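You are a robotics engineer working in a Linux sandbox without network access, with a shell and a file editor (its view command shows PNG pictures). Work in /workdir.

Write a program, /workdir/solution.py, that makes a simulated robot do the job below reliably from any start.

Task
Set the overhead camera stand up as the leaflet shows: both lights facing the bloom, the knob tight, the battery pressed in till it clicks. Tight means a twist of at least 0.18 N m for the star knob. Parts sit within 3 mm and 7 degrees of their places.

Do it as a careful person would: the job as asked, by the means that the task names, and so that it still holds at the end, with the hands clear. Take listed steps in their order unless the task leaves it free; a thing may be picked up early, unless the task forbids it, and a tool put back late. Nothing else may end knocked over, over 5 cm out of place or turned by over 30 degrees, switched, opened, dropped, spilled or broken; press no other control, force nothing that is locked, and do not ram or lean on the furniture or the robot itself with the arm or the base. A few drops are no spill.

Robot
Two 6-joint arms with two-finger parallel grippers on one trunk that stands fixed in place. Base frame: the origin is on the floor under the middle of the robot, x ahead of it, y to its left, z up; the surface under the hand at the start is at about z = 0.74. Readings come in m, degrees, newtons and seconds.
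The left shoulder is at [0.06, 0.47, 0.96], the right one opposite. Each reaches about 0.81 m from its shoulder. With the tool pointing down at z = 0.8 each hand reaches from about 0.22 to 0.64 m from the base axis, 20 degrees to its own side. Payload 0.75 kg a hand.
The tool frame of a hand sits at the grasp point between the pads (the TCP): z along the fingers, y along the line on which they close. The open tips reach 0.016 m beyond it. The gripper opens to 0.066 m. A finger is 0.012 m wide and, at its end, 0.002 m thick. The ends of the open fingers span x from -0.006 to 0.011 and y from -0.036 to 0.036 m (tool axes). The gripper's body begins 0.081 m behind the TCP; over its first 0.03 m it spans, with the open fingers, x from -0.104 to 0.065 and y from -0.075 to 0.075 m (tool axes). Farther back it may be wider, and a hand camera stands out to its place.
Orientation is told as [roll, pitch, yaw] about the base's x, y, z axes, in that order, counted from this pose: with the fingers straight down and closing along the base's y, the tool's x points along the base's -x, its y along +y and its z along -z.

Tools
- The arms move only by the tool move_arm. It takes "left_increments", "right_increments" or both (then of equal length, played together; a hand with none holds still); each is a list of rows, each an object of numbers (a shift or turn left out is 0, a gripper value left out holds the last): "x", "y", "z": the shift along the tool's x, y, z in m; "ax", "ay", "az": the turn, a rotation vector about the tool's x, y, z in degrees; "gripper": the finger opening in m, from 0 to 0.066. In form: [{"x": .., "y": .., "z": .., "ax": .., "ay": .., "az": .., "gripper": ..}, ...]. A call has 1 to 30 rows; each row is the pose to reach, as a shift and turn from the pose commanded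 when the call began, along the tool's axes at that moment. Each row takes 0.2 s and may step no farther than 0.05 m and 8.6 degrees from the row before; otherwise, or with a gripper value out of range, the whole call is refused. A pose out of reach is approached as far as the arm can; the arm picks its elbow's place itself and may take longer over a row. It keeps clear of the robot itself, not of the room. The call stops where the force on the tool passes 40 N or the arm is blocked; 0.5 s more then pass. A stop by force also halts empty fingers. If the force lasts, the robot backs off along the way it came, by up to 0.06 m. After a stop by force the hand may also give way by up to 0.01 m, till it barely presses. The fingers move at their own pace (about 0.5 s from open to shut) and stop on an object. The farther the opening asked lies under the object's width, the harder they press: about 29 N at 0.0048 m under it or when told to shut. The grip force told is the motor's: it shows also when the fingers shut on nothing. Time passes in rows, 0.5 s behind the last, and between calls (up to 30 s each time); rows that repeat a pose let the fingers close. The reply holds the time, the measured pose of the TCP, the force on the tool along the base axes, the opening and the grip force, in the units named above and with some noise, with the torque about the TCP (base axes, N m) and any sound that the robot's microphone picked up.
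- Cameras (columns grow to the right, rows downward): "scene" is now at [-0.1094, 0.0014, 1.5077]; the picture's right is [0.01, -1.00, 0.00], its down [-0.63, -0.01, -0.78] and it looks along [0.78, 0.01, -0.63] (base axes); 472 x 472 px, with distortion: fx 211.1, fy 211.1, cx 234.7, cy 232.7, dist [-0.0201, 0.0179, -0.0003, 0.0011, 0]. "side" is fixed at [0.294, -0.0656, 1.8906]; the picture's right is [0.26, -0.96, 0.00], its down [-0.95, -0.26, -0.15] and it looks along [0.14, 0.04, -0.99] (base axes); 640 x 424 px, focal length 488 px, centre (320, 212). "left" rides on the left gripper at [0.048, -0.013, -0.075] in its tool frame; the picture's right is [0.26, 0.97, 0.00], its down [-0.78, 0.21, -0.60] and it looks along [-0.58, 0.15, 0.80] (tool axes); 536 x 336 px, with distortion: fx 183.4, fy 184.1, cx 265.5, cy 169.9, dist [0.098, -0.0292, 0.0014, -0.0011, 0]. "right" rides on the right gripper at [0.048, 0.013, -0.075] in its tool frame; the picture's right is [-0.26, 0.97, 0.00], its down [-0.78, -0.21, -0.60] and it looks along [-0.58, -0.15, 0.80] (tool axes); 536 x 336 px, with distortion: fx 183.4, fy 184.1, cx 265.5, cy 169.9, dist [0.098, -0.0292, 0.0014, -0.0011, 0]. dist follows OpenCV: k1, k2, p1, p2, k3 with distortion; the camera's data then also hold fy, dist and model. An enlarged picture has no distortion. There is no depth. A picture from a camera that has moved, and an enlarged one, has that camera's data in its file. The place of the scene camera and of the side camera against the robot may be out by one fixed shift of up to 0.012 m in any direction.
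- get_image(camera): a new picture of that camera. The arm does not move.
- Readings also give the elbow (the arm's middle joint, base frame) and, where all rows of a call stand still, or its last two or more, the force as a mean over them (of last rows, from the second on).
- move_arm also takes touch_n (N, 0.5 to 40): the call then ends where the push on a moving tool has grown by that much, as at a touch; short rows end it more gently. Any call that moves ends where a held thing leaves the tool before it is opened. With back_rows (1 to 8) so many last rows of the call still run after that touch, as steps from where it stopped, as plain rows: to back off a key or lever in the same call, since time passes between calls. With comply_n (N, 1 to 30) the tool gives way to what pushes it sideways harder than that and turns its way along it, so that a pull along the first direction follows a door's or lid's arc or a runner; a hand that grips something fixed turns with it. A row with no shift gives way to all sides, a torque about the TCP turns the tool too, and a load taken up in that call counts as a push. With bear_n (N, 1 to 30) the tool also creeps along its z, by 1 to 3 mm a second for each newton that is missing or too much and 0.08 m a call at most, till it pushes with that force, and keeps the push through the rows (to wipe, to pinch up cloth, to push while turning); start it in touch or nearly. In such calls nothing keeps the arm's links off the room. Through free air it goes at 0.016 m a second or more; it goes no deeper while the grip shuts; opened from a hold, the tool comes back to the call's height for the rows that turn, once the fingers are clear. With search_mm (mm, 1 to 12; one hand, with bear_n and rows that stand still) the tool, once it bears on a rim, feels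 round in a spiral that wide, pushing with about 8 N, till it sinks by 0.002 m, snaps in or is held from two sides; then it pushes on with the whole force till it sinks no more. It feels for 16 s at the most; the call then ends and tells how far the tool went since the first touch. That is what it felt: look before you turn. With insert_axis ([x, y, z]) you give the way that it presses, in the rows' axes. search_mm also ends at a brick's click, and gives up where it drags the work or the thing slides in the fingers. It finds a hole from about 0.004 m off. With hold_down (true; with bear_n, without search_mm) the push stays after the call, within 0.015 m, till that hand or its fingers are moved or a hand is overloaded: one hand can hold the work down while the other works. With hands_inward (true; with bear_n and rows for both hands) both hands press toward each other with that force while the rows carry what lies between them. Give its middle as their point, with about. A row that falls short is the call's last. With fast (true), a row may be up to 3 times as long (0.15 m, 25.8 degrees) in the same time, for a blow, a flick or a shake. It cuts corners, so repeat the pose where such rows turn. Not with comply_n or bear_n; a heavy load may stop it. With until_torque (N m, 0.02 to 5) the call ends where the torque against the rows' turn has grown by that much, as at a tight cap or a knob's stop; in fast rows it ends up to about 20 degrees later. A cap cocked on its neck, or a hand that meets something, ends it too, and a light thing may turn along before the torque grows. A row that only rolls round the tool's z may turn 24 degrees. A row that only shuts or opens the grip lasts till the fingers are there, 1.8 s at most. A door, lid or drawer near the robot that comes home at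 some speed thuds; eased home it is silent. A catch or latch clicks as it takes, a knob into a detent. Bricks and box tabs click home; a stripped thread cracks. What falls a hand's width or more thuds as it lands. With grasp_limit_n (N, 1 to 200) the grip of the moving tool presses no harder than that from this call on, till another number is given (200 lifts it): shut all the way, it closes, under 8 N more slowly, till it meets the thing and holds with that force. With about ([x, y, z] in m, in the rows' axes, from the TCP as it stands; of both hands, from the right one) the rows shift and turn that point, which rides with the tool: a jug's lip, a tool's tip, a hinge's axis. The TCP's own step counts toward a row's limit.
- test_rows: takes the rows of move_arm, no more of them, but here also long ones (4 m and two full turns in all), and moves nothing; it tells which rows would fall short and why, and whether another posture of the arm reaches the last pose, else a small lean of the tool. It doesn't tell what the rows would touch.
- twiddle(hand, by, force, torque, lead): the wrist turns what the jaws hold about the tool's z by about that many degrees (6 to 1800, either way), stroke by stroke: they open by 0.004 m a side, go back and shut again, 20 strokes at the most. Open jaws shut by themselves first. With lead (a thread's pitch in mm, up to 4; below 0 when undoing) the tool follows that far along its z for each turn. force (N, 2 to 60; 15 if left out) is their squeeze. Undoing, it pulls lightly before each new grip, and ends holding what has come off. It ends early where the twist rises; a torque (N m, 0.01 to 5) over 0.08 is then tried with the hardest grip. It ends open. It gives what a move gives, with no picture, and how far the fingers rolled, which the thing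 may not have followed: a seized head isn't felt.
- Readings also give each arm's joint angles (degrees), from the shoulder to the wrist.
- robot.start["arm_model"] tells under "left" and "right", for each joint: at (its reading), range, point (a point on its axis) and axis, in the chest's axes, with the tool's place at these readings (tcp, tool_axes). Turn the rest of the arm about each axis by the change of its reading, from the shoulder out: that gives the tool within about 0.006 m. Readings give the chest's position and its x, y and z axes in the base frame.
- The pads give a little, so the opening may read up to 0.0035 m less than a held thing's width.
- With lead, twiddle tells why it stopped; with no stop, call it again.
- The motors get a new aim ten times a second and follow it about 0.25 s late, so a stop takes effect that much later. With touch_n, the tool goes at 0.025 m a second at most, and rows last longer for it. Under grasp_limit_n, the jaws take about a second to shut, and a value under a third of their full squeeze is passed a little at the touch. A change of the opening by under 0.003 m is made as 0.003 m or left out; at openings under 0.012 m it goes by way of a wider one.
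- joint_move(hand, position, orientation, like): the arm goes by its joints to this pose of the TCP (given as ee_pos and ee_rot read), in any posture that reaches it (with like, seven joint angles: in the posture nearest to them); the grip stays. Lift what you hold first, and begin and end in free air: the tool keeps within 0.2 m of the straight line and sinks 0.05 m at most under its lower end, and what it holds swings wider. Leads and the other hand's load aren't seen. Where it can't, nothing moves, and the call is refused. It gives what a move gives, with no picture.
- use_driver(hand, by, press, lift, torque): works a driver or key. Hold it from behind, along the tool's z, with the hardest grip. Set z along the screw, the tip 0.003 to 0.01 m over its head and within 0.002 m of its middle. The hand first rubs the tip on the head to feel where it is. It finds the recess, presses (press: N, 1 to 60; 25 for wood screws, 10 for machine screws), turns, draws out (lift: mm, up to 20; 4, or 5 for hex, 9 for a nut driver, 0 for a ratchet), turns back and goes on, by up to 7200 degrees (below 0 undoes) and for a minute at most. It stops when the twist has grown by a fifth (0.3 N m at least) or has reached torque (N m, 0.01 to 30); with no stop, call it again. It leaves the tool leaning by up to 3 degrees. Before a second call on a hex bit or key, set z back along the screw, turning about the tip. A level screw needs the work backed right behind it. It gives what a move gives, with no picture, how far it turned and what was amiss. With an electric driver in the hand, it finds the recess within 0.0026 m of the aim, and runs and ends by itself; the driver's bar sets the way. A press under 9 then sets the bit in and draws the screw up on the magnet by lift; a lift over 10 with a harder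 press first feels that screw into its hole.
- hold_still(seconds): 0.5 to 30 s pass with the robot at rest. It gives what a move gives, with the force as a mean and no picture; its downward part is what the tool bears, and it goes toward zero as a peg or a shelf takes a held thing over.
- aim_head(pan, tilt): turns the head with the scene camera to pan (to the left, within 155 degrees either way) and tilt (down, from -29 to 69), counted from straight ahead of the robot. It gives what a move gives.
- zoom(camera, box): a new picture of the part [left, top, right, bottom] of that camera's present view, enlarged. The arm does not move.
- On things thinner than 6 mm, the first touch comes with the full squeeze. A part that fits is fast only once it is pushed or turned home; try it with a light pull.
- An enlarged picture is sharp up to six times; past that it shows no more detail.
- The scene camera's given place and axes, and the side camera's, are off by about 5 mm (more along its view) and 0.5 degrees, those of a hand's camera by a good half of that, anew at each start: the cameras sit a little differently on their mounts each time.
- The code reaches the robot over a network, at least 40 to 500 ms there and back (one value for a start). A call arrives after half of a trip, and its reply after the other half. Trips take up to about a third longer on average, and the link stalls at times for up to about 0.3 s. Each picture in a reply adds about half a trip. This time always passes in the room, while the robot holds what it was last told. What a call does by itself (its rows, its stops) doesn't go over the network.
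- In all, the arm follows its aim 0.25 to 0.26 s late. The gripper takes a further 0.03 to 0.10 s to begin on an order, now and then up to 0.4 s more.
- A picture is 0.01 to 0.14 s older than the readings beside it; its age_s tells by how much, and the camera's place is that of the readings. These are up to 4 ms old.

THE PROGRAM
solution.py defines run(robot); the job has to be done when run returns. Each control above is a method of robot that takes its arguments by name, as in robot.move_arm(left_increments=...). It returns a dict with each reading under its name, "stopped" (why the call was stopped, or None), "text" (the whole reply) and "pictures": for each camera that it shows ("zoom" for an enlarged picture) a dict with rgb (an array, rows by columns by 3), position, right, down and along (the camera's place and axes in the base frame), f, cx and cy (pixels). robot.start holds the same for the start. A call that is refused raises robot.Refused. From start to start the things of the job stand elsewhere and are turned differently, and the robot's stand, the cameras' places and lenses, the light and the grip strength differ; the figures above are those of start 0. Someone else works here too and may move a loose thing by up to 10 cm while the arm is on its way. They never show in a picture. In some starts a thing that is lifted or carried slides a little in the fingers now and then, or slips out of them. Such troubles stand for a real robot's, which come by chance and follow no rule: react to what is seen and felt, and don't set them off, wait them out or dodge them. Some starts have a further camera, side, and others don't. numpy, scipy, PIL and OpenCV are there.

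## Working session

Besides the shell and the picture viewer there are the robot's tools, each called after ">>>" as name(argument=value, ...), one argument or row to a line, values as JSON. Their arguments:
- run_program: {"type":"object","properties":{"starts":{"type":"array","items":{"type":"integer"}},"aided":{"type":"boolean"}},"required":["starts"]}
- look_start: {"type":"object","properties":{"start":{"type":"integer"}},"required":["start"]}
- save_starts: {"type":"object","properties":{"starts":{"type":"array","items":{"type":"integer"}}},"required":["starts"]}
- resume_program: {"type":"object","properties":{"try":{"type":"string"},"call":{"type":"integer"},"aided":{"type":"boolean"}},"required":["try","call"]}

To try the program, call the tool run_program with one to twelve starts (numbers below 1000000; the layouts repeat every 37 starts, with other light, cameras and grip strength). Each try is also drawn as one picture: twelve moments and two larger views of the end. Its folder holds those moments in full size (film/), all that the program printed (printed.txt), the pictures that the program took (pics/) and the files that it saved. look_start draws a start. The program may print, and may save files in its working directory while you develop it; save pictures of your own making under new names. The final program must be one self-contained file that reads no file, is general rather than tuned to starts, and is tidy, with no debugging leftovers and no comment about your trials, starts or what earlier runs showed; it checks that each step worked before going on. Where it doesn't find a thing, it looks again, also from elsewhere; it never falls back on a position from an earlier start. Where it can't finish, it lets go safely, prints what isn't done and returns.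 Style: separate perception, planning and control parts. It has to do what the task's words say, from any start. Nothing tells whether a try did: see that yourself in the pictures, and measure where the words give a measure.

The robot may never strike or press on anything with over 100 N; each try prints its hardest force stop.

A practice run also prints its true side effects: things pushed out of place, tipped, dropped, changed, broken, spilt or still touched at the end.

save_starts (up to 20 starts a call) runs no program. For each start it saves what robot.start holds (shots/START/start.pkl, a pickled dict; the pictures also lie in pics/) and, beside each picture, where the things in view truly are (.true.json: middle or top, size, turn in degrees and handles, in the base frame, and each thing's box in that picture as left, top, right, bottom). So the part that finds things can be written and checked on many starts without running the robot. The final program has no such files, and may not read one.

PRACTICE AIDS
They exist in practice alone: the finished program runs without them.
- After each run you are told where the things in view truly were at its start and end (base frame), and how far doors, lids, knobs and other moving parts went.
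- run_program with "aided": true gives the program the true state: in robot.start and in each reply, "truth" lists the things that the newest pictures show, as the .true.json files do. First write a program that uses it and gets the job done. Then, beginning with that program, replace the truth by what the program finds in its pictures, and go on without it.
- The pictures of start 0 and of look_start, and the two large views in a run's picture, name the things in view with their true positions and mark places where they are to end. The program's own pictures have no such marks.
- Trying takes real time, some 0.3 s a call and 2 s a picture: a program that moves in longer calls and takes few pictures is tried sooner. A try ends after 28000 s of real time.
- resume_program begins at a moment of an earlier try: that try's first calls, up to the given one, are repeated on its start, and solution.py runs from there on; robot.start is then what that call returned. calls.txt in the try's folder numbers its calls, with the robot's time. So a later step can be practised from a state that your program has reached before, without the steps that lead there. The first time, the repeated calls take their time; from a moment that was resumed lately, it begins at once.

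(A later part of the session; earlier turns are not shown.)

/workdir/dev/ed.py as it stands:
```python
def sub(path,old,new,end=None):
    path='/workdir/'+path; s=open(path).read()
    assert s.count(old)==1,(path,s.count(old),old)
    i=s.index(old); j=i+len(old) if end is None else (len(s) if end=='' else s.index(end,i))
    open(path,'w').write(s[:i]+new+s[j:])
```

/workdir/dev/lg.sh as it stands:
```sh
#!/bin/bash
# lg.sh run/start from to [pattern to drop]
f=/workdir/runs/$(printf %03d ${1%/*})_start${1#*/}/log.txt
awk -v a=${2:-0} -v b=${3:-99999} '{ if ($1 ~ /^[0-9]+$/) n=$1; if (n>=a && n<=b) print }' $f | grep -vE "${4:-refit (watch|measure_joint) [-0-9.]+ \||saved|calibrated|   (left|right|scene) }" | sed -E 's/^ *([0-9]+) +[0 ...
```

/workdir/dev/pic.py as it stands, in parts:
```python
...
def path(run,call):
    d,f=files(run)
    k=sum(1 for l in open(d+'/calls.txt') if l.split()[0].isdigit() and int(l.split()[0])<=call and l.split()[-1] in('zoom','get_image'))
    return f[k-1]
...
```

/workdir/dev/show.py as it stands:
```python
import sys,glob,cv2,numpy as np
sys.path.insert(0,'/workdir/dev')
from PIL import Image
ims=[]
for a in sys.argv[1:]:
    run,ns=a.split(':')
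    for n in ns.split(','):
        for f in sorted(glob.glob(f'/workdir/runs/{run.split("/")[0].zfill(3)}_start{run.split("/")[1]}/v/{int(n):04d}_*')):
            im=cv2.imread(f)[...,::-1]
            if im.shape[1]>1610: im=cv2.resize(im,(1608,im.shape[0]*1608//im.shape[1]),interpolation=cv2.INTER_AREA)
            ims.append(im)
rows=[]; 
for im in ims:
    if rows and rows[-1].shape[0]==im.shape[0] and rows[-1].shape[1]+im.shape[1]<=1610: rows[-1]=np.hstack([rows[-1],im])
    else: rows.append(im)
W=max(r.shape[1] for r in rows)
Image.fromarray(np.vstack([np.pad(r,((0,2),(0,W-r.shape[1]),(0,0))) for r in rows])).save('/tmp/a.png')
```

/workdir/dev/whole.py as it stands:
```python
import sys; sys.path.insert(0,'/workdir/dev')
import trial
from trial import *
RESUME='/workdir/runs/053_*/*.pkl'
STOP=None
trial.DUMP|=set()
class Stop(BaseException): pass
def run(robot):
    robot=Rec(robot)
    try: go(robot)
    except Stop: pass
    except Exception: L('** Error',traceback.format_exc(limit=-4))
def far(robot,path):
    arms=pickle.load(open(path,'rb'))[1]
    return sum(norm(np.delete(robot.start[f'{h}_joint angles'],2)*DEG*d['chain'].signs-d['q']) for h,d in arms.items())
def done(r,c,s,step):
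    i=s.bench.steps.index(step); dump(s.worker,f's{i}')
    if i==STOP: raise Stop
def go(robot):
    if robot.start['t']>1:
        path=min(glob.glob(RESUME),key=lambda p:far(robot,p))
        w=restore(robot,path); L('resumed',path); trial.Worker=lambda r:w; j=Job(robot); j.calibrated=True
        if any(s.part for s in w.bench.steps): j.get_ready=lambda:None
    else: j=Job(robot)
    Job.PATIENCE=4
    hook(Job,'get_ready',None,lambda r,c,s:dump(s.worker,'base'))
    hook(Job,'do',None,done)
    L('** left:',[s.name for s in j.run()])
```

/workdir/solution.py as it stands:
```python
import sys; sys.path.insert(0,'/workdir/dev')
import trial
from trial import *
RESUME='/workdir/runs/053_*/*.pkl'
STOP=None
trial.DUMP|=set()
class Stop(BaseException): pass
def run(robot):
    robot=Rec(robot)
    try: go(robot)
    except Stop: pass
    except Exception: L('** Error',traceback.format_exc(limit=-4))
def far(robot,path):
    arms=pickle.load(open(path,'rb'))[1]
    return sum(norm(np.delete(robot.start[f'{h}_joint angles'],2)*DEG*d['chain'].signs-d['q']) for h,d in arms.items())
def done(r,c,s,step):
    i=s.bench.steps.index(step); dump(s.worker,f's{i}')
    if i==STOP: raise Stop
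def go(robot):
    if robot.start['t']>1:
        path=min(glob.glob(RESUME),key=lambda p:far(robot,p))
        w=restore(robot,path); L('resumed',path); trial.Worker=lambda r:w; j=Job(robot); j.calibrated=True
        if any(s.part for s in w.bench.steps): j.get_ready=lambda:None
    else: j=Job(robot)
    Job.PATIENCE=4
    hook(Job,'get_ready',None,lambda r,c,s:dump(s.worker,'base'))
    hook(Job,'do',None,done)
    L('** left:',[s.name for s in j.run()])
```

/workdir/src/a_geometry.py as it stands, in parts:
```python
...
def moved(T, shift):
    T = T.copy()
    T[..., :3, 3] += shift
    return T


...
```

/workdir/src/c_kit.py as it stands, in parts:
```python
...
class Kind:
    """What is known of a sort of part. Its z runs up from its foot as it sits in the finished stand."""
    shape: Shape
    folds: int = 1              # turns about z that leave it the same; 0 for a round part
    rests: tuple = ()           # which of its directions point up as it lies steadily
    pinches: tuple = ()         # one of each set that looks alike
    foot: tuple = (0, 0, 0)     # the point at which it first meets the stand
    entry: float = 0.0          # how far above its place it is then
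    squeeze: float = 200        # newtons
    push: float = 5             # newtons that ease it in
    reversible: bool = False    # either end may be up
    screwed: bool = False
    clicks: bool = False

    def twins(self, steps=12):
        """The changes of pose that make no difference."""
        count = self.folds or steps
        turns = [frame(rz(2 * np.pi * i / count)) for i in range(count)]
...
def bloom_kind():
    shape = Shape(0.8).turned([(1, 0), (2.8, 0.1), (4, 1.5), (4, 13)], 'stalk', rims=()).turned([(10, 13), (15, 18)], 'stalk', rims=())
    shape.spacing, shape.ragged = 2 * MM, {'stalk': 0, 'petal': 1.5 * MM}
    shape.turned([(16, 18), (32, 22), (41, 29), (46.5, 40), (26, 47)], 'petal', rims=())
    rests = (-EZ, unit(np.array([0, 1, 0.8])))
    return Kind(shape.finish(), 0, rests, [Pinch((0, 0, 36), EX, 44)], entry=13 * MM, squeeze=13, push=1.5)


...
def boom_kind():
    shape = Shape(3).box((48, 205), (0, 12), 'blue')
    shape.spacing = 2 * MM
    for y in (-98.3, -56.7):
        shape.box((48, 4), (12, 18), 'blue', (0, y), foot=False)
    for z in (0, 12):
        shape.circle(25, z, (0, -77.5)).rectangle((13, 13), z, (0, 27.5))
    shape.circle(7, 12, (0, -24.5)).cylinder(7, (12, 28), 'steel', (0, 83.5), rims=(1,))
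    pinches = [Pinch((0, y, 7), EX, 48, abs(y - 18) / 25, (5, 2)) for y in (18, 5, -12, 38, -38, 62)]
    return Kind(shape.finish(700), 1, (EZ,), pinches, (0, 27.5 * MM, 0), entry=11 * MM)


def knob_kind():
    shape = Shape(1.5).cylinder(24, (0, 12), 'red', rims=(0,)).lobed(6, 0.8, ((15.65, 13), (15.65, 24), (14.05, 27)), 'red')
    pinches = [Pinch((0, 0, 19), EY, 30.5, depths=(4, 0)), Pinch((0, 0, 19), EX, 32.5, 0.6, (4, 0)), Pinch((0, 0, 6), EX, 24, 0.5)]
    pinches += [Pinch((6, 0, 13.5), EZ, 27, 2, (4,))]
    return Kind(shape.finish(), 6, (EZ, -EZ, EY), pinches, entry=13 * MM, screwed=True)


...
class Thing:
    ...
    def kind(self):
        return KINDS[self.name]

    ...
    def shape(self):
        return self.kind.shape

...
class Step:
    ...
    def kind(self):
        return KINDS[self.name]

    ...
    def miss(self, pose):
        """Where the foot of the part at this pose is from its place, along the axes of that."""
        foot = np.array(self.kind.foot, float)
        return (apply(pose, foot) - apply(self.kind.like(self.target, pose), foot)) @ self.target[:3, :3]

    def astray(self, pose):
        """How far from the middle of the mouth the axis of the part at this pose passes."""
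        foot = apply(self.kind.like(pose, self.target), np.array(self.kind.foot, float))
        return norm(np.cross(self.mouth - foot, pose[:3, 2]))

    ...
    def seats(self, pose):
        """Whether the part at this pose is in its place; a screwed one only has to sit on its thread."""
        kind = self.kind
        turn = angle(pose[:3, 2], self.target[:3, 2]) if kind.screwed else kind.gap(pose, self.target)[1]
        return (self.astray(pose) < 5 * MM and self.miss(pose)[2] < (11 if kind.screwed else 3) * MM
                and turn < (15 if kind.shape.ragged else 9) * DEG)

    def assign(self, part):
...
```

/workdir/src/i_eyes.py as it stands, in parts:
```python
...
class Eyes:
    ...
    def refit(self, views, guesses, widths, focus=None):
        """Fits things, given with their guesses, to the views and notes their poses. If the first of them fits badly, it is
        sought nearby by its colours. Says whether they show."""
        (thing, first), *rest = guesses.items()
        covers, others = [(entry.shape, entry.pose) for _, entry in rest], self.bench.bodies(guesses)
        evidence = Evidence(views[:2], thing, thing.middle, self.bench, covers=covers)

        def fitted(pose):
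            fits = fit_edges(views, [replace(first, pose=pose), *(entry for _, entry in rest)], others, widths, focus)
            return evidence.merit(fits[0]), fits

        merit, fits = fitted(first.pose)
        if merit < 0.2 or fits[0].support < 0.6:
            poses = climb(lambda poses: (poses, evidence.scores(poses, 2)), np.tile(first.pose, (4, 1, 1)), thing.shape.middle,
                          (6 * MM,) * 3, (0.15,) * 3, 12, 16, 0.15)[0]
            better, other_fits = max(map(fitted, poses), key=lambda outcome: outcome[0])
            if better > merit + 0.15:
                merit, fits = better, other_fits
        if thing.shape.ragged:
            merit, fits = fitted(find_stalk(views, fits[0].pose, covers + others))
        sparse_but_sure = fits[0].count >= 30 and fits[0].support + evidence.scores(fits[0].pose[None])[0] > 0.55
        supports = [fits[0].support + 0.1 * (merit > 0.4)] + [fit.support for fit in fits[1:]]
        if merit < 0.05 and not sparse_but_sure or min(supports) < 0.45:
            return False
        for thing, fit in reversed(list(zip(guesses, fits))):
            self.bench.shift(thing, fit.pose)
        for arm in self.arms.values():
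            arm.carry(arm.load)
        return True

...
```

```bash
cd /workdir; cat dev/trial.py; cat dev/off.py; python3 dev/show.py 53/239:504,512,516
```

```text
"""dev wrapper: runs the src with logging hooks"""
import resource,glob,sys,time,pickle,traceback,os,functools as _ft
sys.path.insert(0,'/workdir/dev')
for _f in sorted(glob.glob('/workdir/src/[a-z]_*.py')): exec(compile(open(_f).read(),_f,'exec'))
from mont import mont,label
from kin import short
LONG=dict(base='base',plinth='plinth',bloom='bloom',light='light',col='column',boom='boom',knob='knob',cw='counterweight',cam='camera',bat='battery',mic='microphone',B1='parts board',B2='gear board')
np.set_printoptions(precision=1,suppress=True,linewidth=220)
K6=np.array([1e3]*3+[57.3]*3)
class G: n=0; t=0; log=None; truth={}; t0=time.time(); pic=0; job=None; last=None
def L(*a):
    if G.log is None: G.log=open('log.txt','w')
    print(f'{G.n:4d} {time.time()-G.t0:4.0f}s',*a,file=G.log,flush=True)
class Rec:
    def __init__(s,robot): s.r=robot; s.start=robot.start; s.Refused=robot.Refused; s.calls=open('moves.txt','w')
    def __getattr__(s,name):
        f=getattr(s.r,name)
        def call(**k):
            try: r=f(**k)
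            except s.Refused as e: L('REFUSED',name,str(e)[:200]); raise
            G.n+=1
            for t in r.get('truth',[]):
                n=LONG.get(short.get(t['name']))
                if n: G.truth[n]=[u for u in G.truth.get(n,[]) if n=='light' and u[1]==G.n]+[(t,G.n)]
            if 'left_ee_pos' in r:
                G.last=r; h=k.get('hand') or ('left' if 'left_increments' in k else 'right')
                extra=[l for l in r['text'].split('\n') if l and not l.startswith(('stops so far','t:','left_','right_','chest','head',"left joints","right joints"))]
                if extra: L('  !',' '.join(extra)[:230])
                print(G.n,r['t'],name,h,len(k.get(h+'_increments',[])),{a:b for a,b in k.items() if a not in('left_increments','right_increments','position','orientation','like','hand')},r[h+'_ee_pos'],r[h+'_force'],r[h+'_torque'],r[h+'_finger_gap'],r[h+'_grip_force'],file=s.calls,flush=True)
            return r
        return call
def tr(thing):
    c=G.truth.get(thing.name)
    if not c or thing.pose is None: return ''
    t,n=min(c,key=lambda u:norm(thing.middle-u[0]['centre']))
    return f'[err {(thing.middle-t["centre"])*1e3} tilt {np.arccos(np.clip(thing.pose[2,2],-1,1))/DEG:.0f}/{t["tilt"]}{" old" if G.n-n>6 else ""}]'
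def draw(view,items,others=()):
    im=(255*(view.rgb/255.)**0.7).astype('u1')
    for k,(shape,pose) in enumerate(items):
        m=EdgeMatch(view,shape,pose,list(others)+items[:k]+items[k+1:],3)
        for u,v in m.pixels: cv2.circle(im,(int(round(u*16)),int(round(v*16))),11,((0,255,0),(255,0,255),(0,255,255))[k],-1,cv2.LINE_AA,4)
    return im
def save(tag,ims):
    os.makedirs('v',exist_ok=True); ims=[cv2.resize(i,(i.shape[1]*336//i.shape[0],336)) for i in ims]
    cv2.imwrite(f'v/{G.n:04d}_{tag}.jpg',label(np.hstack(ims),f'{G.n} {tag}')[...,::-1],[1,88])
def hook(owner,name,before=None,after=None):
    f=owner[name] if isinstance(owner,dict) else getattr(owner,name)
    @_ft.wraps(f)
    def g(*a,**k):
        c=before(*a,**k) if before else None; t=time.time(); r=f(*a,**k); G.dt=time.time()-t
        if after: after(r,c,*a,**k)
        return r
    if isinstance(owner,dict): owner[name]=g
    else: setattr(owner,name,g)
def _fe(r,c,views,guesses,others=(),*a,**k): G.fits=(views,r,others)
hook(globals(),'fit_edges',None,_fe)
hook(Evidence,'merit',None,lambda r,c,s,fit:G.__dict__.get('ms',[]).append((r,G.fits)))
DUMP=set()
def _r0(s,views,guesses,widths,focus=None):
    G.ms=[]
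    if list(guesses)[0].name in DUMP:
        os.makedirs('d',exist_ok=True); vs=[copy.copy(v) for v in views]
        for v in vs: v.__dict__.pop('palette',None); v.smooth=None
        pickle.dump((vs,guesses,widths,focus,s.bench,{n:G.truth.get(n) for n in [t.name for t in guesses]},sys._getframe(2).f_code.co_name),open(f'd/{G.n:04d}.pkl','wb'))
def _refit(r,c,s,views,guesses,*a,**k):
    m,G.fits=G.ms[0]; b=max(G.ms,key=lambda e:e[0]); n=len(G.ms)
    if b[0]>m+0.15: m,G.fits=b
    if list(guesses)[0].shape.ragged: m,G.fits=G.ms[-1]; n-=1
    G.ms=[]; r=f'{m:.2f}'+('' if r else ' FAIL')+(' REGAIN' if n>1 else '')
    _,fits,others=G.fits; th=list(guesses)
    L('   refit',sys._getframe(2).f_code.co_name,r,*[f'| {t.name} s{f.support:.2f} n{f.count} d{offset(frame(g.pose[:3,:3],apply(g.pose,t.shape.middle)),frame(f.pose[:3,:3],apply(f.pose,t.shape.middle)))*K6}' for t,f,g in zip(th,fits,guesses.values())],tr(th[0]))
    save(th[0].name.replace(' ',''),[draw(v,[(f.shape,f.pose) for f in fits],others) for v in [v for v in views if v.size[0]!=v.size[1] or len(views)<4][:3]])
hook(Eyes,'refit',_r0,_refit)
def _fp(r,c,views,thing,bench,near=None,*a,**k):
    if near is None: G.searched=getattr(G,'searched',[])+[f'{thing.name[:4]}{r[1]:.1f}']; return
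    if r[0] is None: L('   find',thing.name,'NONE'); save('none',[v.rgb for v in views]); return
    T=Thing(thing.name,r[0].pose); L('   find',thing.name,f'{r[1]:.2f} s{r[0].support:.2f} moved {(T.middle-near)*1e3} {G.dt:.1f}s',tr(T)); save('find_'+thing.name,[draw(v,[(T.shape,T.pose)]) for v in views[:3]])
hook(globals(),'find_part',None,_fp)
def _fps(r,c,view,bench,parts):
    L('survey',f'front {bench.front:.3f} wall {bench.wall:.2f}',f'base {bench["base"].pose[:2,3]*1e3} {heading(bench["base"].pose)/DEG:.0f}',[p.name for p in parts if p.pose is None],*getattr(G,'searched',[]),f'{G.dt:.0f}s',f'{resource.getrusage(0).ru_maxrss/1024:.0f}MB'); G.searched=[]
    im=(255*(view.rgb/255.)**0.7).astype('u1')
    for t in bench.things():
        for u,v in EdgeMatch(view,t.shape,t.pose,(),3).pixels: cv2.circle(im,(int(u),int(v)),1,(0,255,0),-1)
    os.makedirs('v',exist_ok=True); cv2.imwrite(f'v/{G.n:04d}_survey.jpg',im[...,::-1])
hook(globals(),'find_parts',None,_fps)
def _ss(r,c,s,cal,camera,slab):
    v,f,o=G.fits; f=f[0]; e=cal._error(cal.values,*cal.sightings[-1]) if len(cal.sightings)>c else None; cal._hand_out(); G.cal=cal
    G.cl=getattr(G,'cl',[])+[f'{camera[0]}{slab.name[0]}{f.support*10:.0f}'+('-' if e is None else f'/{(e**2).mean():.1f}')]
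    if e is None or (e**2).mean()>6: save('cal',[draw(v[0],[(f.shape,f.pose)],o)])
hook(Eyes,'sight_slab',lambda s,cal,*a:len(cal.sightings),_ss)
def _cal(r,c,s):
    cal=G.cal; L('calibrated',r,' '.join(G.cl),'| final',' '.join(f'{(cal._error(cal.values,*x)**2).mean():.1f}' for x in cal.sightings)); G.cl=[]; cal._hand_out()
    for h in HANDS: L('   ',h,cal.values[cal.FIELDS[h]]/np.r_[[DEG]*6,[MM]*3,[DEG]*3,[MM]*3,[DEG]*2])
    L('    scene',cal.scene_error*K6,*[tr(t) for t in s.bench.slabs.values()])
hook(Worker,'calibrate',None,_cal)
def _plan(r,c,s,*a):
    if r is None: L(' plan',s.part.name,'NONE',len(s.openings),f'{G.dt:.1f}s'); return
    g=r.grip.tool; tl=lambda P:f'{np.arccos(min(1,-(P@g)[2,2]))/DEG:.0f}'
    L(' plan',s.part.name,'held' if s.holder else '',r.arm.hand,f'cost {r.cost:.1f} last {r.last} w{r.grip.width*1e3:.0f} tip {apply(g,FINGERTIP)*1e3} tilts {tl(r.start)}>{tl(r.end)} open {r.opening*1e3:.0f},{r.end_opening*1e3:.0f} to {r.end[:3,3]*1e3} st {len(s.stations)} chk {len(s.openings)} {G.dt:.1f}s')
hook(Transfer,'plan',None,_plan)
hook(Room,'route',None,lambda r,c,s,arm,goal:G.dt>1.5 and L('   route',r is not None and len(r),f'{G.dt:.1f}s'))
hook(Room,'lookout',None,lambda r,c,*a,**k:(G.dt>1.5 or r is None) and L('   lookout',r is not None,f'{G.dt:.1f}s'))
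hook(Worker,'take_hold',None,lambda r,c,s,arm,th,g,o:L('  hold',th.name,f'gap {arm.gap*1e3:.1f}/{g.width*1e3:.0f}',offset(th.pose@g.tool,arm.pose)*K6))
hook(Worker,'drag_base',lambda s,arm,g,goal:L(' drag',arm.hand,f'w{g.width*1e3:.0f} tilt {np.arccos(-g.tool[2,2])/DEG:.0f}',offset(s.bench['base'].pose,goal)*K6),None)
def _mj(r,c,s,step,p,*a,**k):
    arm=next((a for a in s.arms.values() if a.load is p),None); T=p.kind.like(step.target,p.pose); f=np.array(p.kind.foot,float)
    L('  joint',p.name,(apply(p.pose,f)-apply(T,f))@step.target[:3,:3]*1e3,offset(T,p.pose)[3:]/DEG,f'entry {p.kind.entry*1e3:.0f} gap {arm.gap*1e3 if arm else 0:.1f}',tr(p))
hook(Eyes,'measure_joint',None,_mj)
_print=print
def print(*a,**k):
    if 'file' in k: _print(*a,**k)
    else:
        L('**',*a)
        if sys.exc_info()[0] not in (None,Setback): L('** Error',traceback.format_exc(limit=-3))
hook(globals(),'plan_slide',None,lambda r,c,room,fixed,*a:L(' slide',len(r),r[-1][:2,3]*1e3,f'{heading(r[-1])/DEG:.0f} awk {awkwardness(r[[0,-1]],room)} {G.dt:.0f}s'))
hook(Job,'do',lambda s,step:L('== step',step.name),None)
def _fr(r,c,s,thing,views): L('   rock',thing.name,offset(c,thing.pose)*K6,f'{G.dt:.1f}s')
hook(Eyes,'follow_rocking',lambda s,thing,views:thing.pose,_fr)
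def _fs(r,c,views,pose,covers):
    a=angle(r[:3,2],pose[:3,2])/DEG
    if a>1: L('   stalk turned',f'{a:.0f}')
hook(globals(),'find_stalk',None,_fs)
hook(Job,'blockers',None,lambda r,c,s,part,*a:(r[0] or not r[1]) and L('** blockers of',part.name,[b.name for b in r[0]]))
hook(Worker,'inspect',None,lambda r,c,s,step:L('** inspect',step.name,r))
def dump(w,name):
    r=w.eyes.robot; w.eyes.robot=None
    for a in w.arms.values(): a.robot=None
    pickle.dump((G.n,{h:{k:v for k,v in a.__dict__.items() if k!='partner'} for h,a in w.arms.items()},w.bench,w.eyes.lenses,w.eyes.scene_error),open(name+'.pkl','wb')); w.eyes.robot=r
    for a in w.arms.values(): a.robot=r
    L('== saved',name)
def restore(robot,path):
    G.n,arms,bench,lenses,err=pickle.load(open(path,'rb')); w=Worker.__new__(Worker); w.arms={}
    for h,d in arms.items(): a=w.arms[h]=Arm.__new__(Arm); a.clicks=0; a.__dict__.update(d); a.robot=robot; a.chain.__dict__.setdefault('stops',np.array([[-174,-103,3,-174,-104,-174],[174,69,177,174,125,174]])*DEG)
    w.arms['left'].partner,w.arms['right'].partner=w.arms['right'],w.arms['left']
    w.bench=bench; w.room=Room(bench,w.arms); w.eyes=Eyes.__new__(Eyes); w.eyes.__dict__.update(robot=robot,arms=w.arms,bench=bench,lenses=lenses,scene_error=err)
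    return w
hook(Arm,'thread',lambda *a:G.n,lambda r,c,s,p,m:L('   thread',G.n-c,f'miss {r*1e3:.1f} z {(apply(s.pose,p)-m)[2]*1e3:.1f}'))
hook(globals(),'plan_shove',None,lambda r,c,room,part:L('** shove',part.name,r[0].hand,f'tilt {np.arccos(-r[1][2,2])/DEG:.0f}',apply(inv(part.pose)@r[1],FINGERTIP)*1e3,r[2]*1e3,f'{G.dt:.1f}s'))
VERB=False
def _v(tag):
    def f(r,c,s,*a,**k):
        if VERB and s.load and getattr(G,'step',None):
            st=G.step; L('      ',tag,'foot',st.miss(s.load.pose)*1e3,'tcp',s.pose[:3,3]*1e3,'rot',offset(st.kind.like(st.target,s.load.pose),s.load.pose)[3:]/DEG,'q',(s.q/DEG*10).round(1))
    return f
hook(Arm,'_move',None,_v('move'))
hook(Job,'do',lambda s,step:setattr(G,'step',step),None)
"""offline helper: from off import *; w=load('29/22','s8')"""
import sys,os; sys.path.insert(0,'/workdir/dev'); os.makedirs('/tmp/off',exist_ok=True); os.chdir('/tmp/off')
import trial, builtins
from trial import *
trial.L=lambda *a:builtins.print(*a)
print=builtins.print
def load(run,name):
    a,b=run.split('/'); return restore(None,f'/workdir/runs/{int(a):03d}_start{b}/{name}.pkl')
```

View /tmp/a.png

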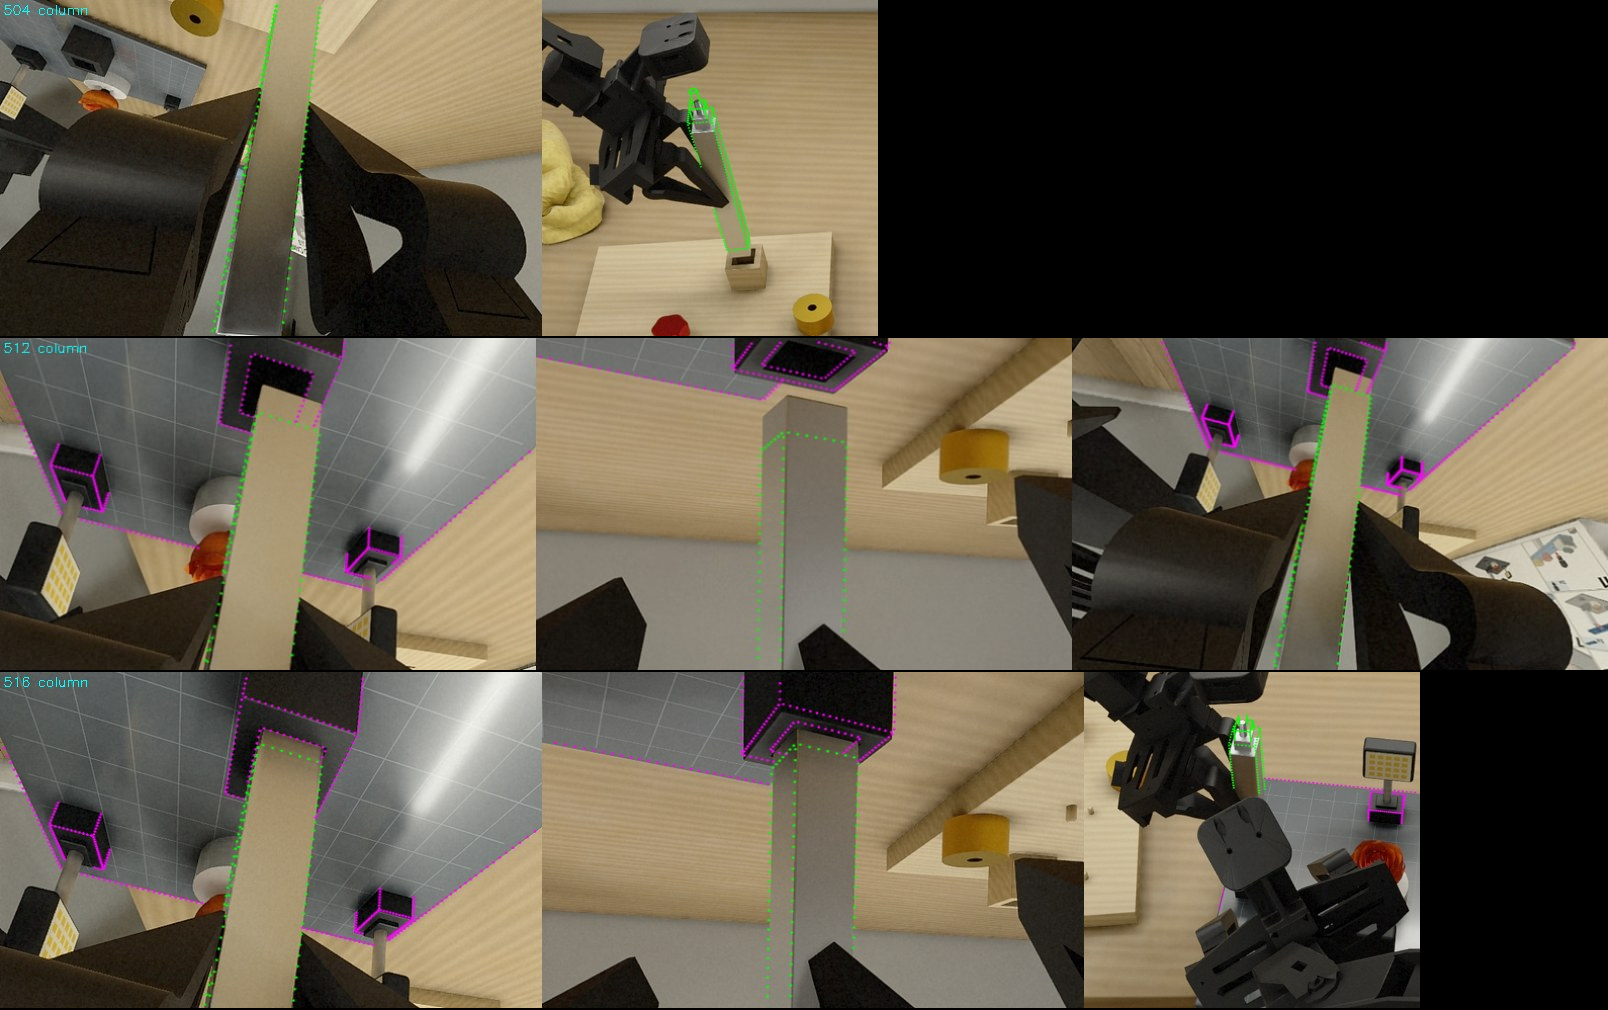

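```bash
cd /workdir; grep -h 'joint column' runs/0{47,50,53}_start*/log.txt | grep -o 'err \[[^]]*\]' | sed 's/err \[//; s/\]//' | awk '{printf "%.0f ", $3}'; echo; grep -h 'measure_load.*column' runs/0{47,50,53}_start*/log.txt | sed -E 's/ +/ /g' | cut -c1-170
```

```text
1 1 0 1 2 1 2 2 2 1 1 2 2 1 0 1 1 1 1 1 1 1 0 1 1 1 1 1 1 0 0 0 1 1 0 1 1 0 1 0 1 0 0 0 0 0 0 1 1 1 1 1 0 1 2 1 0 1 -0 0 -1 0 1 1 1 1 -0 0 1 1 2 1 1 1 2 1 2 3 1 1 13 12 12 10 11 2 2 1 2 2 1 1 2 2 2 1 1 1 1 1 1 1 0 -0 0 1 1 1 1 1 0 1 0 
 432 443s refit measure_load 0.34 | column s0.79 n370 d[-0.4 -2.1 0.3 -1. -0. -1. ] [err [-0.6 3.2 0.4] tilt 0/0]
 649 609s refit measure_load 0.32 | column s0.78 n373 d[-0.9 0.4 0.7 -0.2 -0. 1.2] [err [ 0.8 -1.2 0.6] tilt 0/0]
 512 560s refit measure_load 0.17 REGAIN | column s0.74 n193 d[-0.9 -0.4 1.5 0.6 -0.5 0.8] [err [-3.7 0. 2.6] tilt 1/1]
 372 404s refit measure_load 0.37 | column s0.82 n362 d[-0.7 0.2 0. 0.8 -0.1 -0.3] [err [1. 3.8 1. ] tilt 0/0]
 399 429s refit measure_load 0.39 | column s0.80 n363 d[ 1.3 -0.3 1.4 -0.7 0.9 0.1] [err [-2.6 -0.8 2.3] tilt 1/1]
 695 698s refit measure_load 0.41 | column s0.80 n354 d[-0.6 -1.9 1.6 0.5 -0.2 -0.1] [err [-2.3 3.3 0.5] tilt 0/0]
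 695 647s refit measure_load 0.36 | column s0.82 n375 d[ 0.3 0.4 0.2 -1.3 -0.4 -0.2] [err [-3.4 1. -0.2] tilt 1/1]
 426 469s refit measure_load 0.43 | column s0.86 n367 d[-0.6 -0.1 0.9 -1. -0.4 0.2] [err [-8.4 2.3 1. ] tilt 1/1]
 732 815s refit measure_load 0.03 REGAIN | column s0.92 n76 d[-1.6 -0.6 -0. -0.1 -0.6 0.8] [err [ 2. 0.2 -0.2] tilt 1/0]
 535 585s refit measure_load 0.40 | column s0.85 n357 d[ 0. 1.2 1.6 -1.2 -0.4 0.5] [err [-0.6 -4. 1.2] tilt 0/0]
 520 561s refit measure_load 0.32 | column s0.74 n370 d[-0.5 -1.7 0.1 -0.7 -0.2 0.3] [err [ 4.9 -4.1 0.1] tilt 0/0]
 378 442s refit measure_load 0.41 | column s0.82 n366 d[-0. -0.3 -0.1 0.2 0.2 -0.5] [err [5.2 2.7 1.5] tilt 1/0]
 536 641s refit measure_load 0.32 | column s0.74 n375 d[-0.3 -0.4 -0.6 -3. -0.9 0.7] [err [-2.3 2.2 2. ] tilt 1/1]
 422 469s refit measure_load 0.34 | column s0.76 n372 d[ 0. -0.7 1.7 -2.5 -1.6 0.3] [err [ 0.8 3.8 -0.7] tilt 1/1]
 490 586s refit measure_load 0.32 | column s0.74 n375 d[ 1.2 -1.7 2.1 -1.6 -0.4 0.2] [err [-3.8 0.6 1.6] tilt 1/1]
 624 730s refit measure_load 0.38 | column s0.80 n385 d[ 0.5 -2.3 -0.4 -0.4 -0.5 1.1] [err [1.2 3.4 0. ] tilt 0/0]
 457 576s refit measure_load 0.37 | column s0.82 n358 d[ 0.6 -0.8 1.3 -1.6 1.7 -0. ] [err [-2.3 3.2 0.7] tilt 2/2]
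 504 571s refit measure_load 0.13 REGAIN | column s0.56 n382 d[ 0.4 -2.8 -1.9 -1. 0.2 0.6] [err [-0.4 -3.4 11.6] tilt 0/0]
 582 653s refit measure_load 0.48 | column s0.90 n296 d[ 0.4 -0.2 -2.4 0.8 0.7 0.1] [err [ 3. -2.8 -0.4] tilt 0/1]
 511 671s refit measure_load 0.42 | column s0.84 n356 d[-0.2 -1.2 2.1 -0.1 -0. 0.7] [err [9. 0.2 0.8] tilt 0/0]
 383 454s refit measure_load 0.43 REGAIN | column s0.85 n394 d[ -0.3 -3.6 -13.7 -0.3 -0.4 -1. ] [err [-0.4 0.1 2. ] tilt 0/0]
 347 424s refit measure_load 0.38 | column s0.84 n359 d[ 0.5 0.3 1.7 -0.2 0.2 -0.3] [err [-1.5 -4.8 0.3] tilt 1/1]
 424 494s refit measure_load 0.44 | column s0.84 n361 d[ 0.3 1.4 0.6 -0.4 -0.2 0. ] [err [1.4 3.3 0.2] tilt 1/1]
 369 474s refit measure_load 0.34 | column s0.82 n352 d[ 0.3 2. 1.4 -1.5 -0.3 0.7] [err [ 0.5 -2.8 0.5] tilt 0/0]
 397 476s refit measure_load 0.42 | column s0.84 n366 d[ 0.3 -1. 0.6 0.5 0.1 0. ] [err [-4.1 -2.5 0.1] tilt 0/0]
```

```bash
cd /workdir; for p in boom knob column light plinth bloom counterweight camera microphone battery; do echo -n "$p: "; grep -h "joint $p .*gap 0.0" runs/0{47,50,53}_start*/log.txt | sed -E 's/.*joint [a-z]+ \[ *([-0-9.]+) +([-0-9.]+) +([-0-9.]+) *\].*/\3/' | sort -n | tr '\n' ' ' | awk '{printf "n=%d min %s med %s top: ", NF,$1,$int(NF/2); for(i=NF-5;i<=NF;i++) printf "%s ",$i; print ""}'; done; grep -n "def climb" -A22 src/e_search.py; grep -n "class Evidence" -A62 src/e_search.py
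```

```text
boom: n=28 min 0.8 med 1.9 top: 2.8 2.8 3.1 3.1 3.4 3.6 
knob: n=25 min -3. med 7. top: 7.1 7.1 7.2 7.2 7.3 7.4 
column: n=26 min -0.2 med 0.4 top: 0.8 0.9 1.7 1.7 9.8 10.3 
light: n=119 min -0.5 med 0.5 top: 0.9 0.9 0.9 1. 1.1 1.1 
plinth: n=24 min -0.2 med 0.3 top: 0.5 0.5 0.6 0.7 0.7 1.4 
bloom: n=48 min 0.8 med 1.4 top: 2.1 2.2 2.3 2.5 2.6 3. 
counterweight: n=58 min -0.1 med 0.3 top: 0.5 0.6 0.7 0.7 0.8 1. 
camera: n=24 min -0.9 med 0.1 top: 0.4 0.4 0.5 0.5 0.6 0.7 
microphone: n=50 min -1.5 med -0.5 top: 0.1 0.1 0.2 0.2 0.2 0.3 
battery: 273:def climb(score, poses, pivot, shifts, turns, rounds, children, finest):
274-    """Improves each of the poses by ever smaller random steps, turning it about a pivot given in its own frame."""
275-    random = np.random.default_rng(0)
276-    poses, best = score(poses)
277-    for scale in np.geomspace(1, finest, rounds):
278-        trials = np.repeat(poses, children, axis=0)
279-        steps = random.normal(size=(len(trials), 6)) * np.r_[shifts, turns] * scale * (random.random((len(trials), 6)) < 0.6)
280-        rotations = Rotation.from_rotvec(steps[:, 3:]).as_matrix() @ trials[:, :3, :3]
281-        trials, scores = score(frames(rotations, (trials[:, :3, :3] - rotations) @ pivot + trials[:, :3, 3] + steps[:, :3]))
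282-        winners = scores.reshape(-1, children).argmax(1) + np.arange(len(poses)) * children
283-        better = scores[winners] > best
284-        poses[better], best[better] = trials[winners[better]], scores[winners[better]]
285-    return poses, best
286-
287-
288-def find_stalk(views, pose, covers):
289-    """The bloom's pose, turned about its head, which looks alike from all sides, if its stalk is far from what is green."""
290-    head, ways = apply(pose, 33 * MM * EZ), np.vstack([pose[:3, 2], directions(3000)])
291-    ways = ways[ways @ pose[:3, 2] > 0.4]
292-    beads = [(15.5, 6)] + [(depth, 2) for depth in np.linspace(22, 31, 7)]
293-    scores = -60 * norm(ways - ways[0], axis=1)
294-    for view in views:
295-        scale, green = view.f * MM / view.local(head)[2], view.palette['stalk']
203:class Evidence:
204-    """How well poses of one shape agree with the colours in some views; what other things explain counts for nothing."""
205-
206-    PIXEL = 1.2 * MM
207-    FAINT = ('steel', 'mirror')
208-
209-    def __init__(self, views, thing, near, bench, others=(), covers=()):
210-        self.shape, self.views, self.bench, self.layers = thing.shape, views, bench, []
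211-        self.bare = [~hidden_by(covers, view.eye, apply(thing.pose if covers else np.eye(4), thing.shape.skin)) for view in views]
212-        self.colours, self.index = np.unique(thing.shape.skin_colours, return_inverse=True)
213-        for view in views:
214-            pixel = norm(near - view.eye) / view.f
215-            known = view.silhouette(others) | bench.foreign(view)
216-            layers = [np.where(known, -0.1, self._layer(view, colour, pixel)).astype(np.float32) for colour in self.colours]
217-            size = tuple(np.maximum(view.size * min(pixel / self.PIXEL, 1), 8).astype(int).tolist())
218-            layers = [cv2.resize(layer, size, interpolation=cv2.INTER_AREA) for layer in layers]
219-            self.layers.append(np.pad(layers, ((0, 0), (1, 1), (1, 1)), constant_values=-0.1))
220-
221-    def _layer(self, view, colour, pixel):
222-        palette, base = view.palette, self.bench['base']
223-        layer = palette['steel' if colour in self.FAINT else colour]
224-        if colour == 'led':
225-            dots = ramp(cv2.morphologyEx(palette.tones[..., 1], cv2.MORPH_BLACKHAT, disc(3.5 * MM / pixel)), 0.1, 0.2)
226-            layer = cv2.morphologyEx((layer * dots).astype(np.float32), cv2.MORPH_CLOSE, disc(3.5 * MM / pixel))
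227-            return 2 * cv2.dilate(layer, disc(1.5 * MM / pixel)) - 1
228-        if colour in ('blue', 'brass'):
229-            layer = layer * (1 - 0.8 * bulk(layer, 0.036 / pixel))
230-        if colour in self.FAINT + ('white', 'dark'):
231-            plate = view.silhouette([(base.shape, base.pose)])
232-            if plate.any():
233-                contrast = palette.tones[..., 2] - np.median(palette.tones[..., 2][plate])
234-                layer = layer * np.where(plate, ramp(-contrast if colour == 'dark' else contrast, 0.25, 0.55), 1)
235-        return {'steel': 2 * layer - 0.6, 'mirror': 0.5 * layer - 0.05}.get(colour, 2 * layer - 1)
236-
237-    def scores(self, poses, stride=1):
238-        """About 1 where the whole shape lies on its own colours, and about -1 where none of it does."""
239-        shape, total = self.shape, 0
240-        normals, index = shape.skin_normals[::stride], self.index[::stride]
241-        points = apply_all(poses, shape.skin[::stride])
242-        below = np.maximum(TABLE + BOARD_HEIGHT - 2 * MM - points[..., 2:], 0)
243-        for view, layers, bare in zip(self.views, self.layers, self.bare):
244-            sight = view.eye - apply_all(poses, shape.middle[None])
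245-            towards = unit((sight @ poses[:, :3, :3])[:, 0])
246-            weights = np.maximum(towards @ normals.T, 0) * shape.exposure[(towards @ SIGHT_LINES.T).argmax(1), ::stride]
247-            weights *= bare[::stride]
248-            low = (below[..., 0] > 0) & (weights > 0)
249-            weights[low] *= self.bench.ground((points + below * sight / sight[..., 2:])[low]) < TABLE + BOARD_HEIGHT
250-            size = np.array(layers.shape[:0:-1]) - 2
251-            pixels = np.clip((view.project(points) + 0.5) * (size / view.size) + 1, 0, size + 1).astype(int)
252-            total = total + (weights * layers[index, pixels[..., 1], pixels[..., 0]]).sum(1)
253-        return total * 4 / len(index) / len(self.views)
254-
255-    def merit(self, fit):
256-        """How well both the colours and the edges bear out a fit; above 0 for a likely one."""
257-        shown = np.sqrt(min(fit.count / len(self.views) / max(0.4 * len(self.shape.edge_points), 50), 1))
258-        return self.scores(fit.pose[None])[0] + fit.support * shown - 0.4
259-
260-    def peaks(self, count):
261-        """The pixels of the first view around which the shape's colours are thickest, and the shape's point for them."""
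262-        shares = np.bincount(self.index) * np.where(np.isin(self.colours, self.FAINT), 1e-3, 1)
263-        layer = cv2.GaussianBlur(np.maximum(self.layers[0][shares > 0.25 * shares.max()].max(0), 0), (0, 0), 5)
264-        peaks = []
265-        while len(peaks) < count and layer.max() > 0.1:
```

```bash
cd /workdir; cat > /tmp/e.py <<'EOF'
import sys; sys.path.insert(0,'/workdir/dev')
from ed import sub
sub('src/i_eyes.py','''            better, other_fits = max(map(fitted, poses), key=lambda outcome: outcome[0])
''','''            poses = [*poses, *(moved(first.pose, -drop * MM * EZ) for drop in (6, 12, 18))]
            better, other_fits = max(map(fitted, poses), key=lambda outcome: outcome[0])
''')
sub('src/i_eyes.py','''        sought nearby by its colours. Says whether they show."""''','''        sought nearby by its colours, and lower down, where it may have slid. Says whether they show."""''')
sub('src/c_kit.py','''    squeeze: float = 200        # newtons
''','''    proud: float = 3 * MM       # how far above its place it may seem when it has been let go
    squeeze: float = 200        # newtons
''')
sub('src/c_kit.py',"entry=13 * MM, squeeze=13, push=1.5)","entry=13 * MM, proud=4 * MM, squeeze=13, push=1.5)")
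sub('src/c_kit.py',"(0, 27.5 * MM, 0), entry=11 * MM)","(0, 27.5 * MM, 0), entry=11 * MM, proud=5 * MM)")
sub('src/c_kit.py',"entry=13 * MM, screwed=True)","entry=13 * MM, proud=11 * MM, screwed=True)")
sub('src/c_kit.py','''        return (self.astray(pose) < 5 * MM and self.miss(pose)[2] < (11 if kind.screwed else 3) * MM
                and turn < (15 if kind.shape.ragged else 9) * DEG)
''','''        return self.astray(pose) < 5 * MM and self.miss(pose)[2] < kind.proud and turn < (15 if kind.shape.ragged else 9) * DEG
''')
EOF
python3 /tmp/e.py; sed -i 's/^STOP=None/STOP=6/' dev/whole.py; cp dev/whole.py solution.py; grep -n "Kind(" src/c_kit.py
```

```text
81:    return Kind(shape.finish(900), pinches=pinches)
90:    return Kind(shape.finish(900))
97:    return Kind(shape.rectangle((5, 13), 18, (-60, 70)).rectangle((5, 13), 18, (60, 70)).finish(900))
103:    return Kind(shape.finish(), 0, (EZ, -EZ, EY), pinches, entry=6 * MM)
111:    return Kind(shape.finish(), 0, rests, [Pinch((0, 0, 36), EX, 44)], entry=13 * MM, proud=4 * MM, squeeze=13, push=1.5)
120:    return Kind(shape.finish(), 1, (EX, -EX, -EZ), pinches + [Pinch((0, 0, 34), axis, 8, 0.8) for axis in (EX, EY)], entry=14 * MM)
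128:    return Kind(shape.finish(), 4, (EX,), pinches, entry=35 * MM)
140:    return Kind(shape.finish(700), 1, (EZ,), pinches, (0, 27.5 * MM, 0), entry=11 * MM, proud=5 * MM)
147:    return Kind(shape.finish(), 6, (EZ, -EZ, EY), pinches, entry=13 * MM, proud=11 * MM, screwed=True)
153:    return Kind(shape.finish(), 0, (EZ,), pinches, entry=16 * MM, reversible=True)
163:    return Kind(shape.finish(), 2, (EZ, -EZ, EX, EY), pinches + [Pinch((0, 0, 23), EZ, 46, 2)], entry=14 * MM)
170:    return Kind(shape.finish(), 2, (EZ, -EZ, EX, EY), pinches, entry=16 * MM, clicks=True)
177:    return Kind(shape.finish(), 0, (EY,), pinches, entry=10 * MM)
```

>>> resume_program(
  try="053_start239",
  call=486,
  aided=true,
)

```text
start 239: the program ran to its end; ended at 1324 s after 227 calls; force stops 0; side effects: none; picture: runs/054_start239/film.png
truly, at the start (base frame, m): camera stand base middle [0.567, -0.044, 0.762], turned -167.0 degrees; turntable plinth middle [0.408, 0.222, 0.768], turned -85.0 degrees; sample bloom middle [0.401, 0.307, 0.769], turned -85.0 degrees; mini panel light middle [0.613, -0.248, 0.791], turned -87.0 degrees; mini panel light middle [0.376, -0.425, 0.748], turned 85.0 degrees; square column middle [0.585, 0.272, 0.845], turned -85.0 degrees; boom arm middle [0.426, 0.453, 0.767], turned 141.0 degrees; counterweight middle [0.525, 0.199, 0.768], turned 84.0 degrees; cube camera middle [0.481, -0.509, 0.763], turned -11.0 degrees; microphone middle [0.614, -0.496, 0.75], turned -61.0 degrees; star knob middle [0.498, 0.327, 0.771], turned -47.0 degrees; camera battery middle [0.52, -0.259, 0.765], turned 99.0 degrees; stand parts board middle [0.501, 0.305, 0.764], turned -85.0 degrees; camera gear board middle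 [0.546, -0.312, 0.753], turned -87.0 degrees
truly, at the end (base frame, m): camera stand base middle [0.397, 0.005, 0.762], turned -8.0 degrees; turntable plinth middle [0.392, -0.034, 0.76], turned -147.0 degrees; sample bloom middle [0.392, -0.035, 0.781], turned -58.0 degrees; mini panel light middle [0.486, -0.048, 0.799], turned 172.0 degrees; mini panel light middle [0.298, -0.021, 0.799], turned -8.0 degrees; square column middle [0.406, 0.069, 0.837], turned -99.0 degrees; boom arm middle [0.401, 0.042, 0.914], turned -10.0 degrees; counterweight middle [0.526, 0.199, 0.768], turned 84.0 degrees; cube camera middle [0.481, -0.509, 0.763], turned -11.0 degrees; microphone middle [0.614, -0.496, 0.75], turned -61.0 degrees; star knob middle [0.406, 0.069, 0.925], turned 1.0 degrees; camera battery middle [0.52, -0.259, 0.765], turned 99.0 degrees; stand parts board middle [0.501, 0.305, 0.764], turned -85.0 degrees
```

```bash
cd /workdir; W=170 dev/lg.sh 54/239 486 720 | grep 'column\|\*\*\|joint boom' | head -60
```

```text
486 == step column
494 find column 0.77 s0.85 moved [0.2 0.6 0.5] 0.4s [err [0.9 -2.6 1.2] tilt 0/0]
494 plan column left cost 3.7 last True w20 tip [0.0 3.7 55.2] tilts 38>37 open 34,34 to [409.2 67.7 750.9] st 2 chk 2 0.0s
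501 hold column gap 19.3/20 [1.0 0.1 -1.0 -0.1 -0.1 -0.1]
504 refit measure_load 0.34 REGAIN | column s0.77 n380 d[0.0 0.1 -14.7 -1.2 -0.0 0.2] [err [0.5 -4.3 -0.7] tilt 0/0]
504 plan column held left cost 3.3 last True w19 tip [0.0 3.0 69.9] tilts 36>36 open 0,33 to [409.2 67.7 750.9] st 2 chk 2 0.0s
512 joint column [3.0 2.8 60.1] [0.2 -0.0 0.7] entry 35 gap 19.3 [err [0.4 -4.1 0.9] tilt 0/0]
516 joint column [-0.4 0.9 38.9] [0.2 0.3 0.1] entry 35 gap 19.3 [err [-0.0 -3.9 1.5] tilt 0/1]
527 joint column [-0.2 -0.4 23.5] [-2.6 -0.1 0.1] entry 35 gap 19.3 [err [0.3 -4.0 0.9] tilt 3/2]
536 joint column [0.1 -0.5 1.] [-0.2 -0.0 0.7] entry 35 gap 0.0 [err [0.8 -3.7 1.1] tilt 0/0]
545 ** Setback: the boom is not where it was.
589 rock column [0.2 0.1 0.1 -0.0 0.1 -0.3] 0.2s
589 joint boom [-0.3 -1.4 36.5] [-0.3 0.9 0.5] entry 11 gap 47.3 [err [0.7 -3.1 0.3] tilt 0/0]
593 rock column [0.1 -0.2 -0.1 -0.1 0.1 -0.2] 0.0s
593 joint boom [1.0 -0.1 18.4] [0.2 -0.2 0.2] entry 11 gap 47.3 [err [0.6 -2.7 0.7] tilt 1/1]
601 rock column [0.1 0.0 0.2 0.1 -0.3 0.2] 0.0s
601 joint boom [-0.3 -0.0 0.9] [0.2 0.5 0.1] entry 11 gap 47.3 [err [0.9 -3.4 0.3] tilt 0/0]
610 rock column [0.2 0.0 0.1 1.2 -0.1 0.2] 0.0s
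610 joint boom [-0.4 0.1 1.7] [3.8 0.1 -1.] entry 11 gap 0.0 [err [0.2 -3.2 0.7] tilt 5/5]
```

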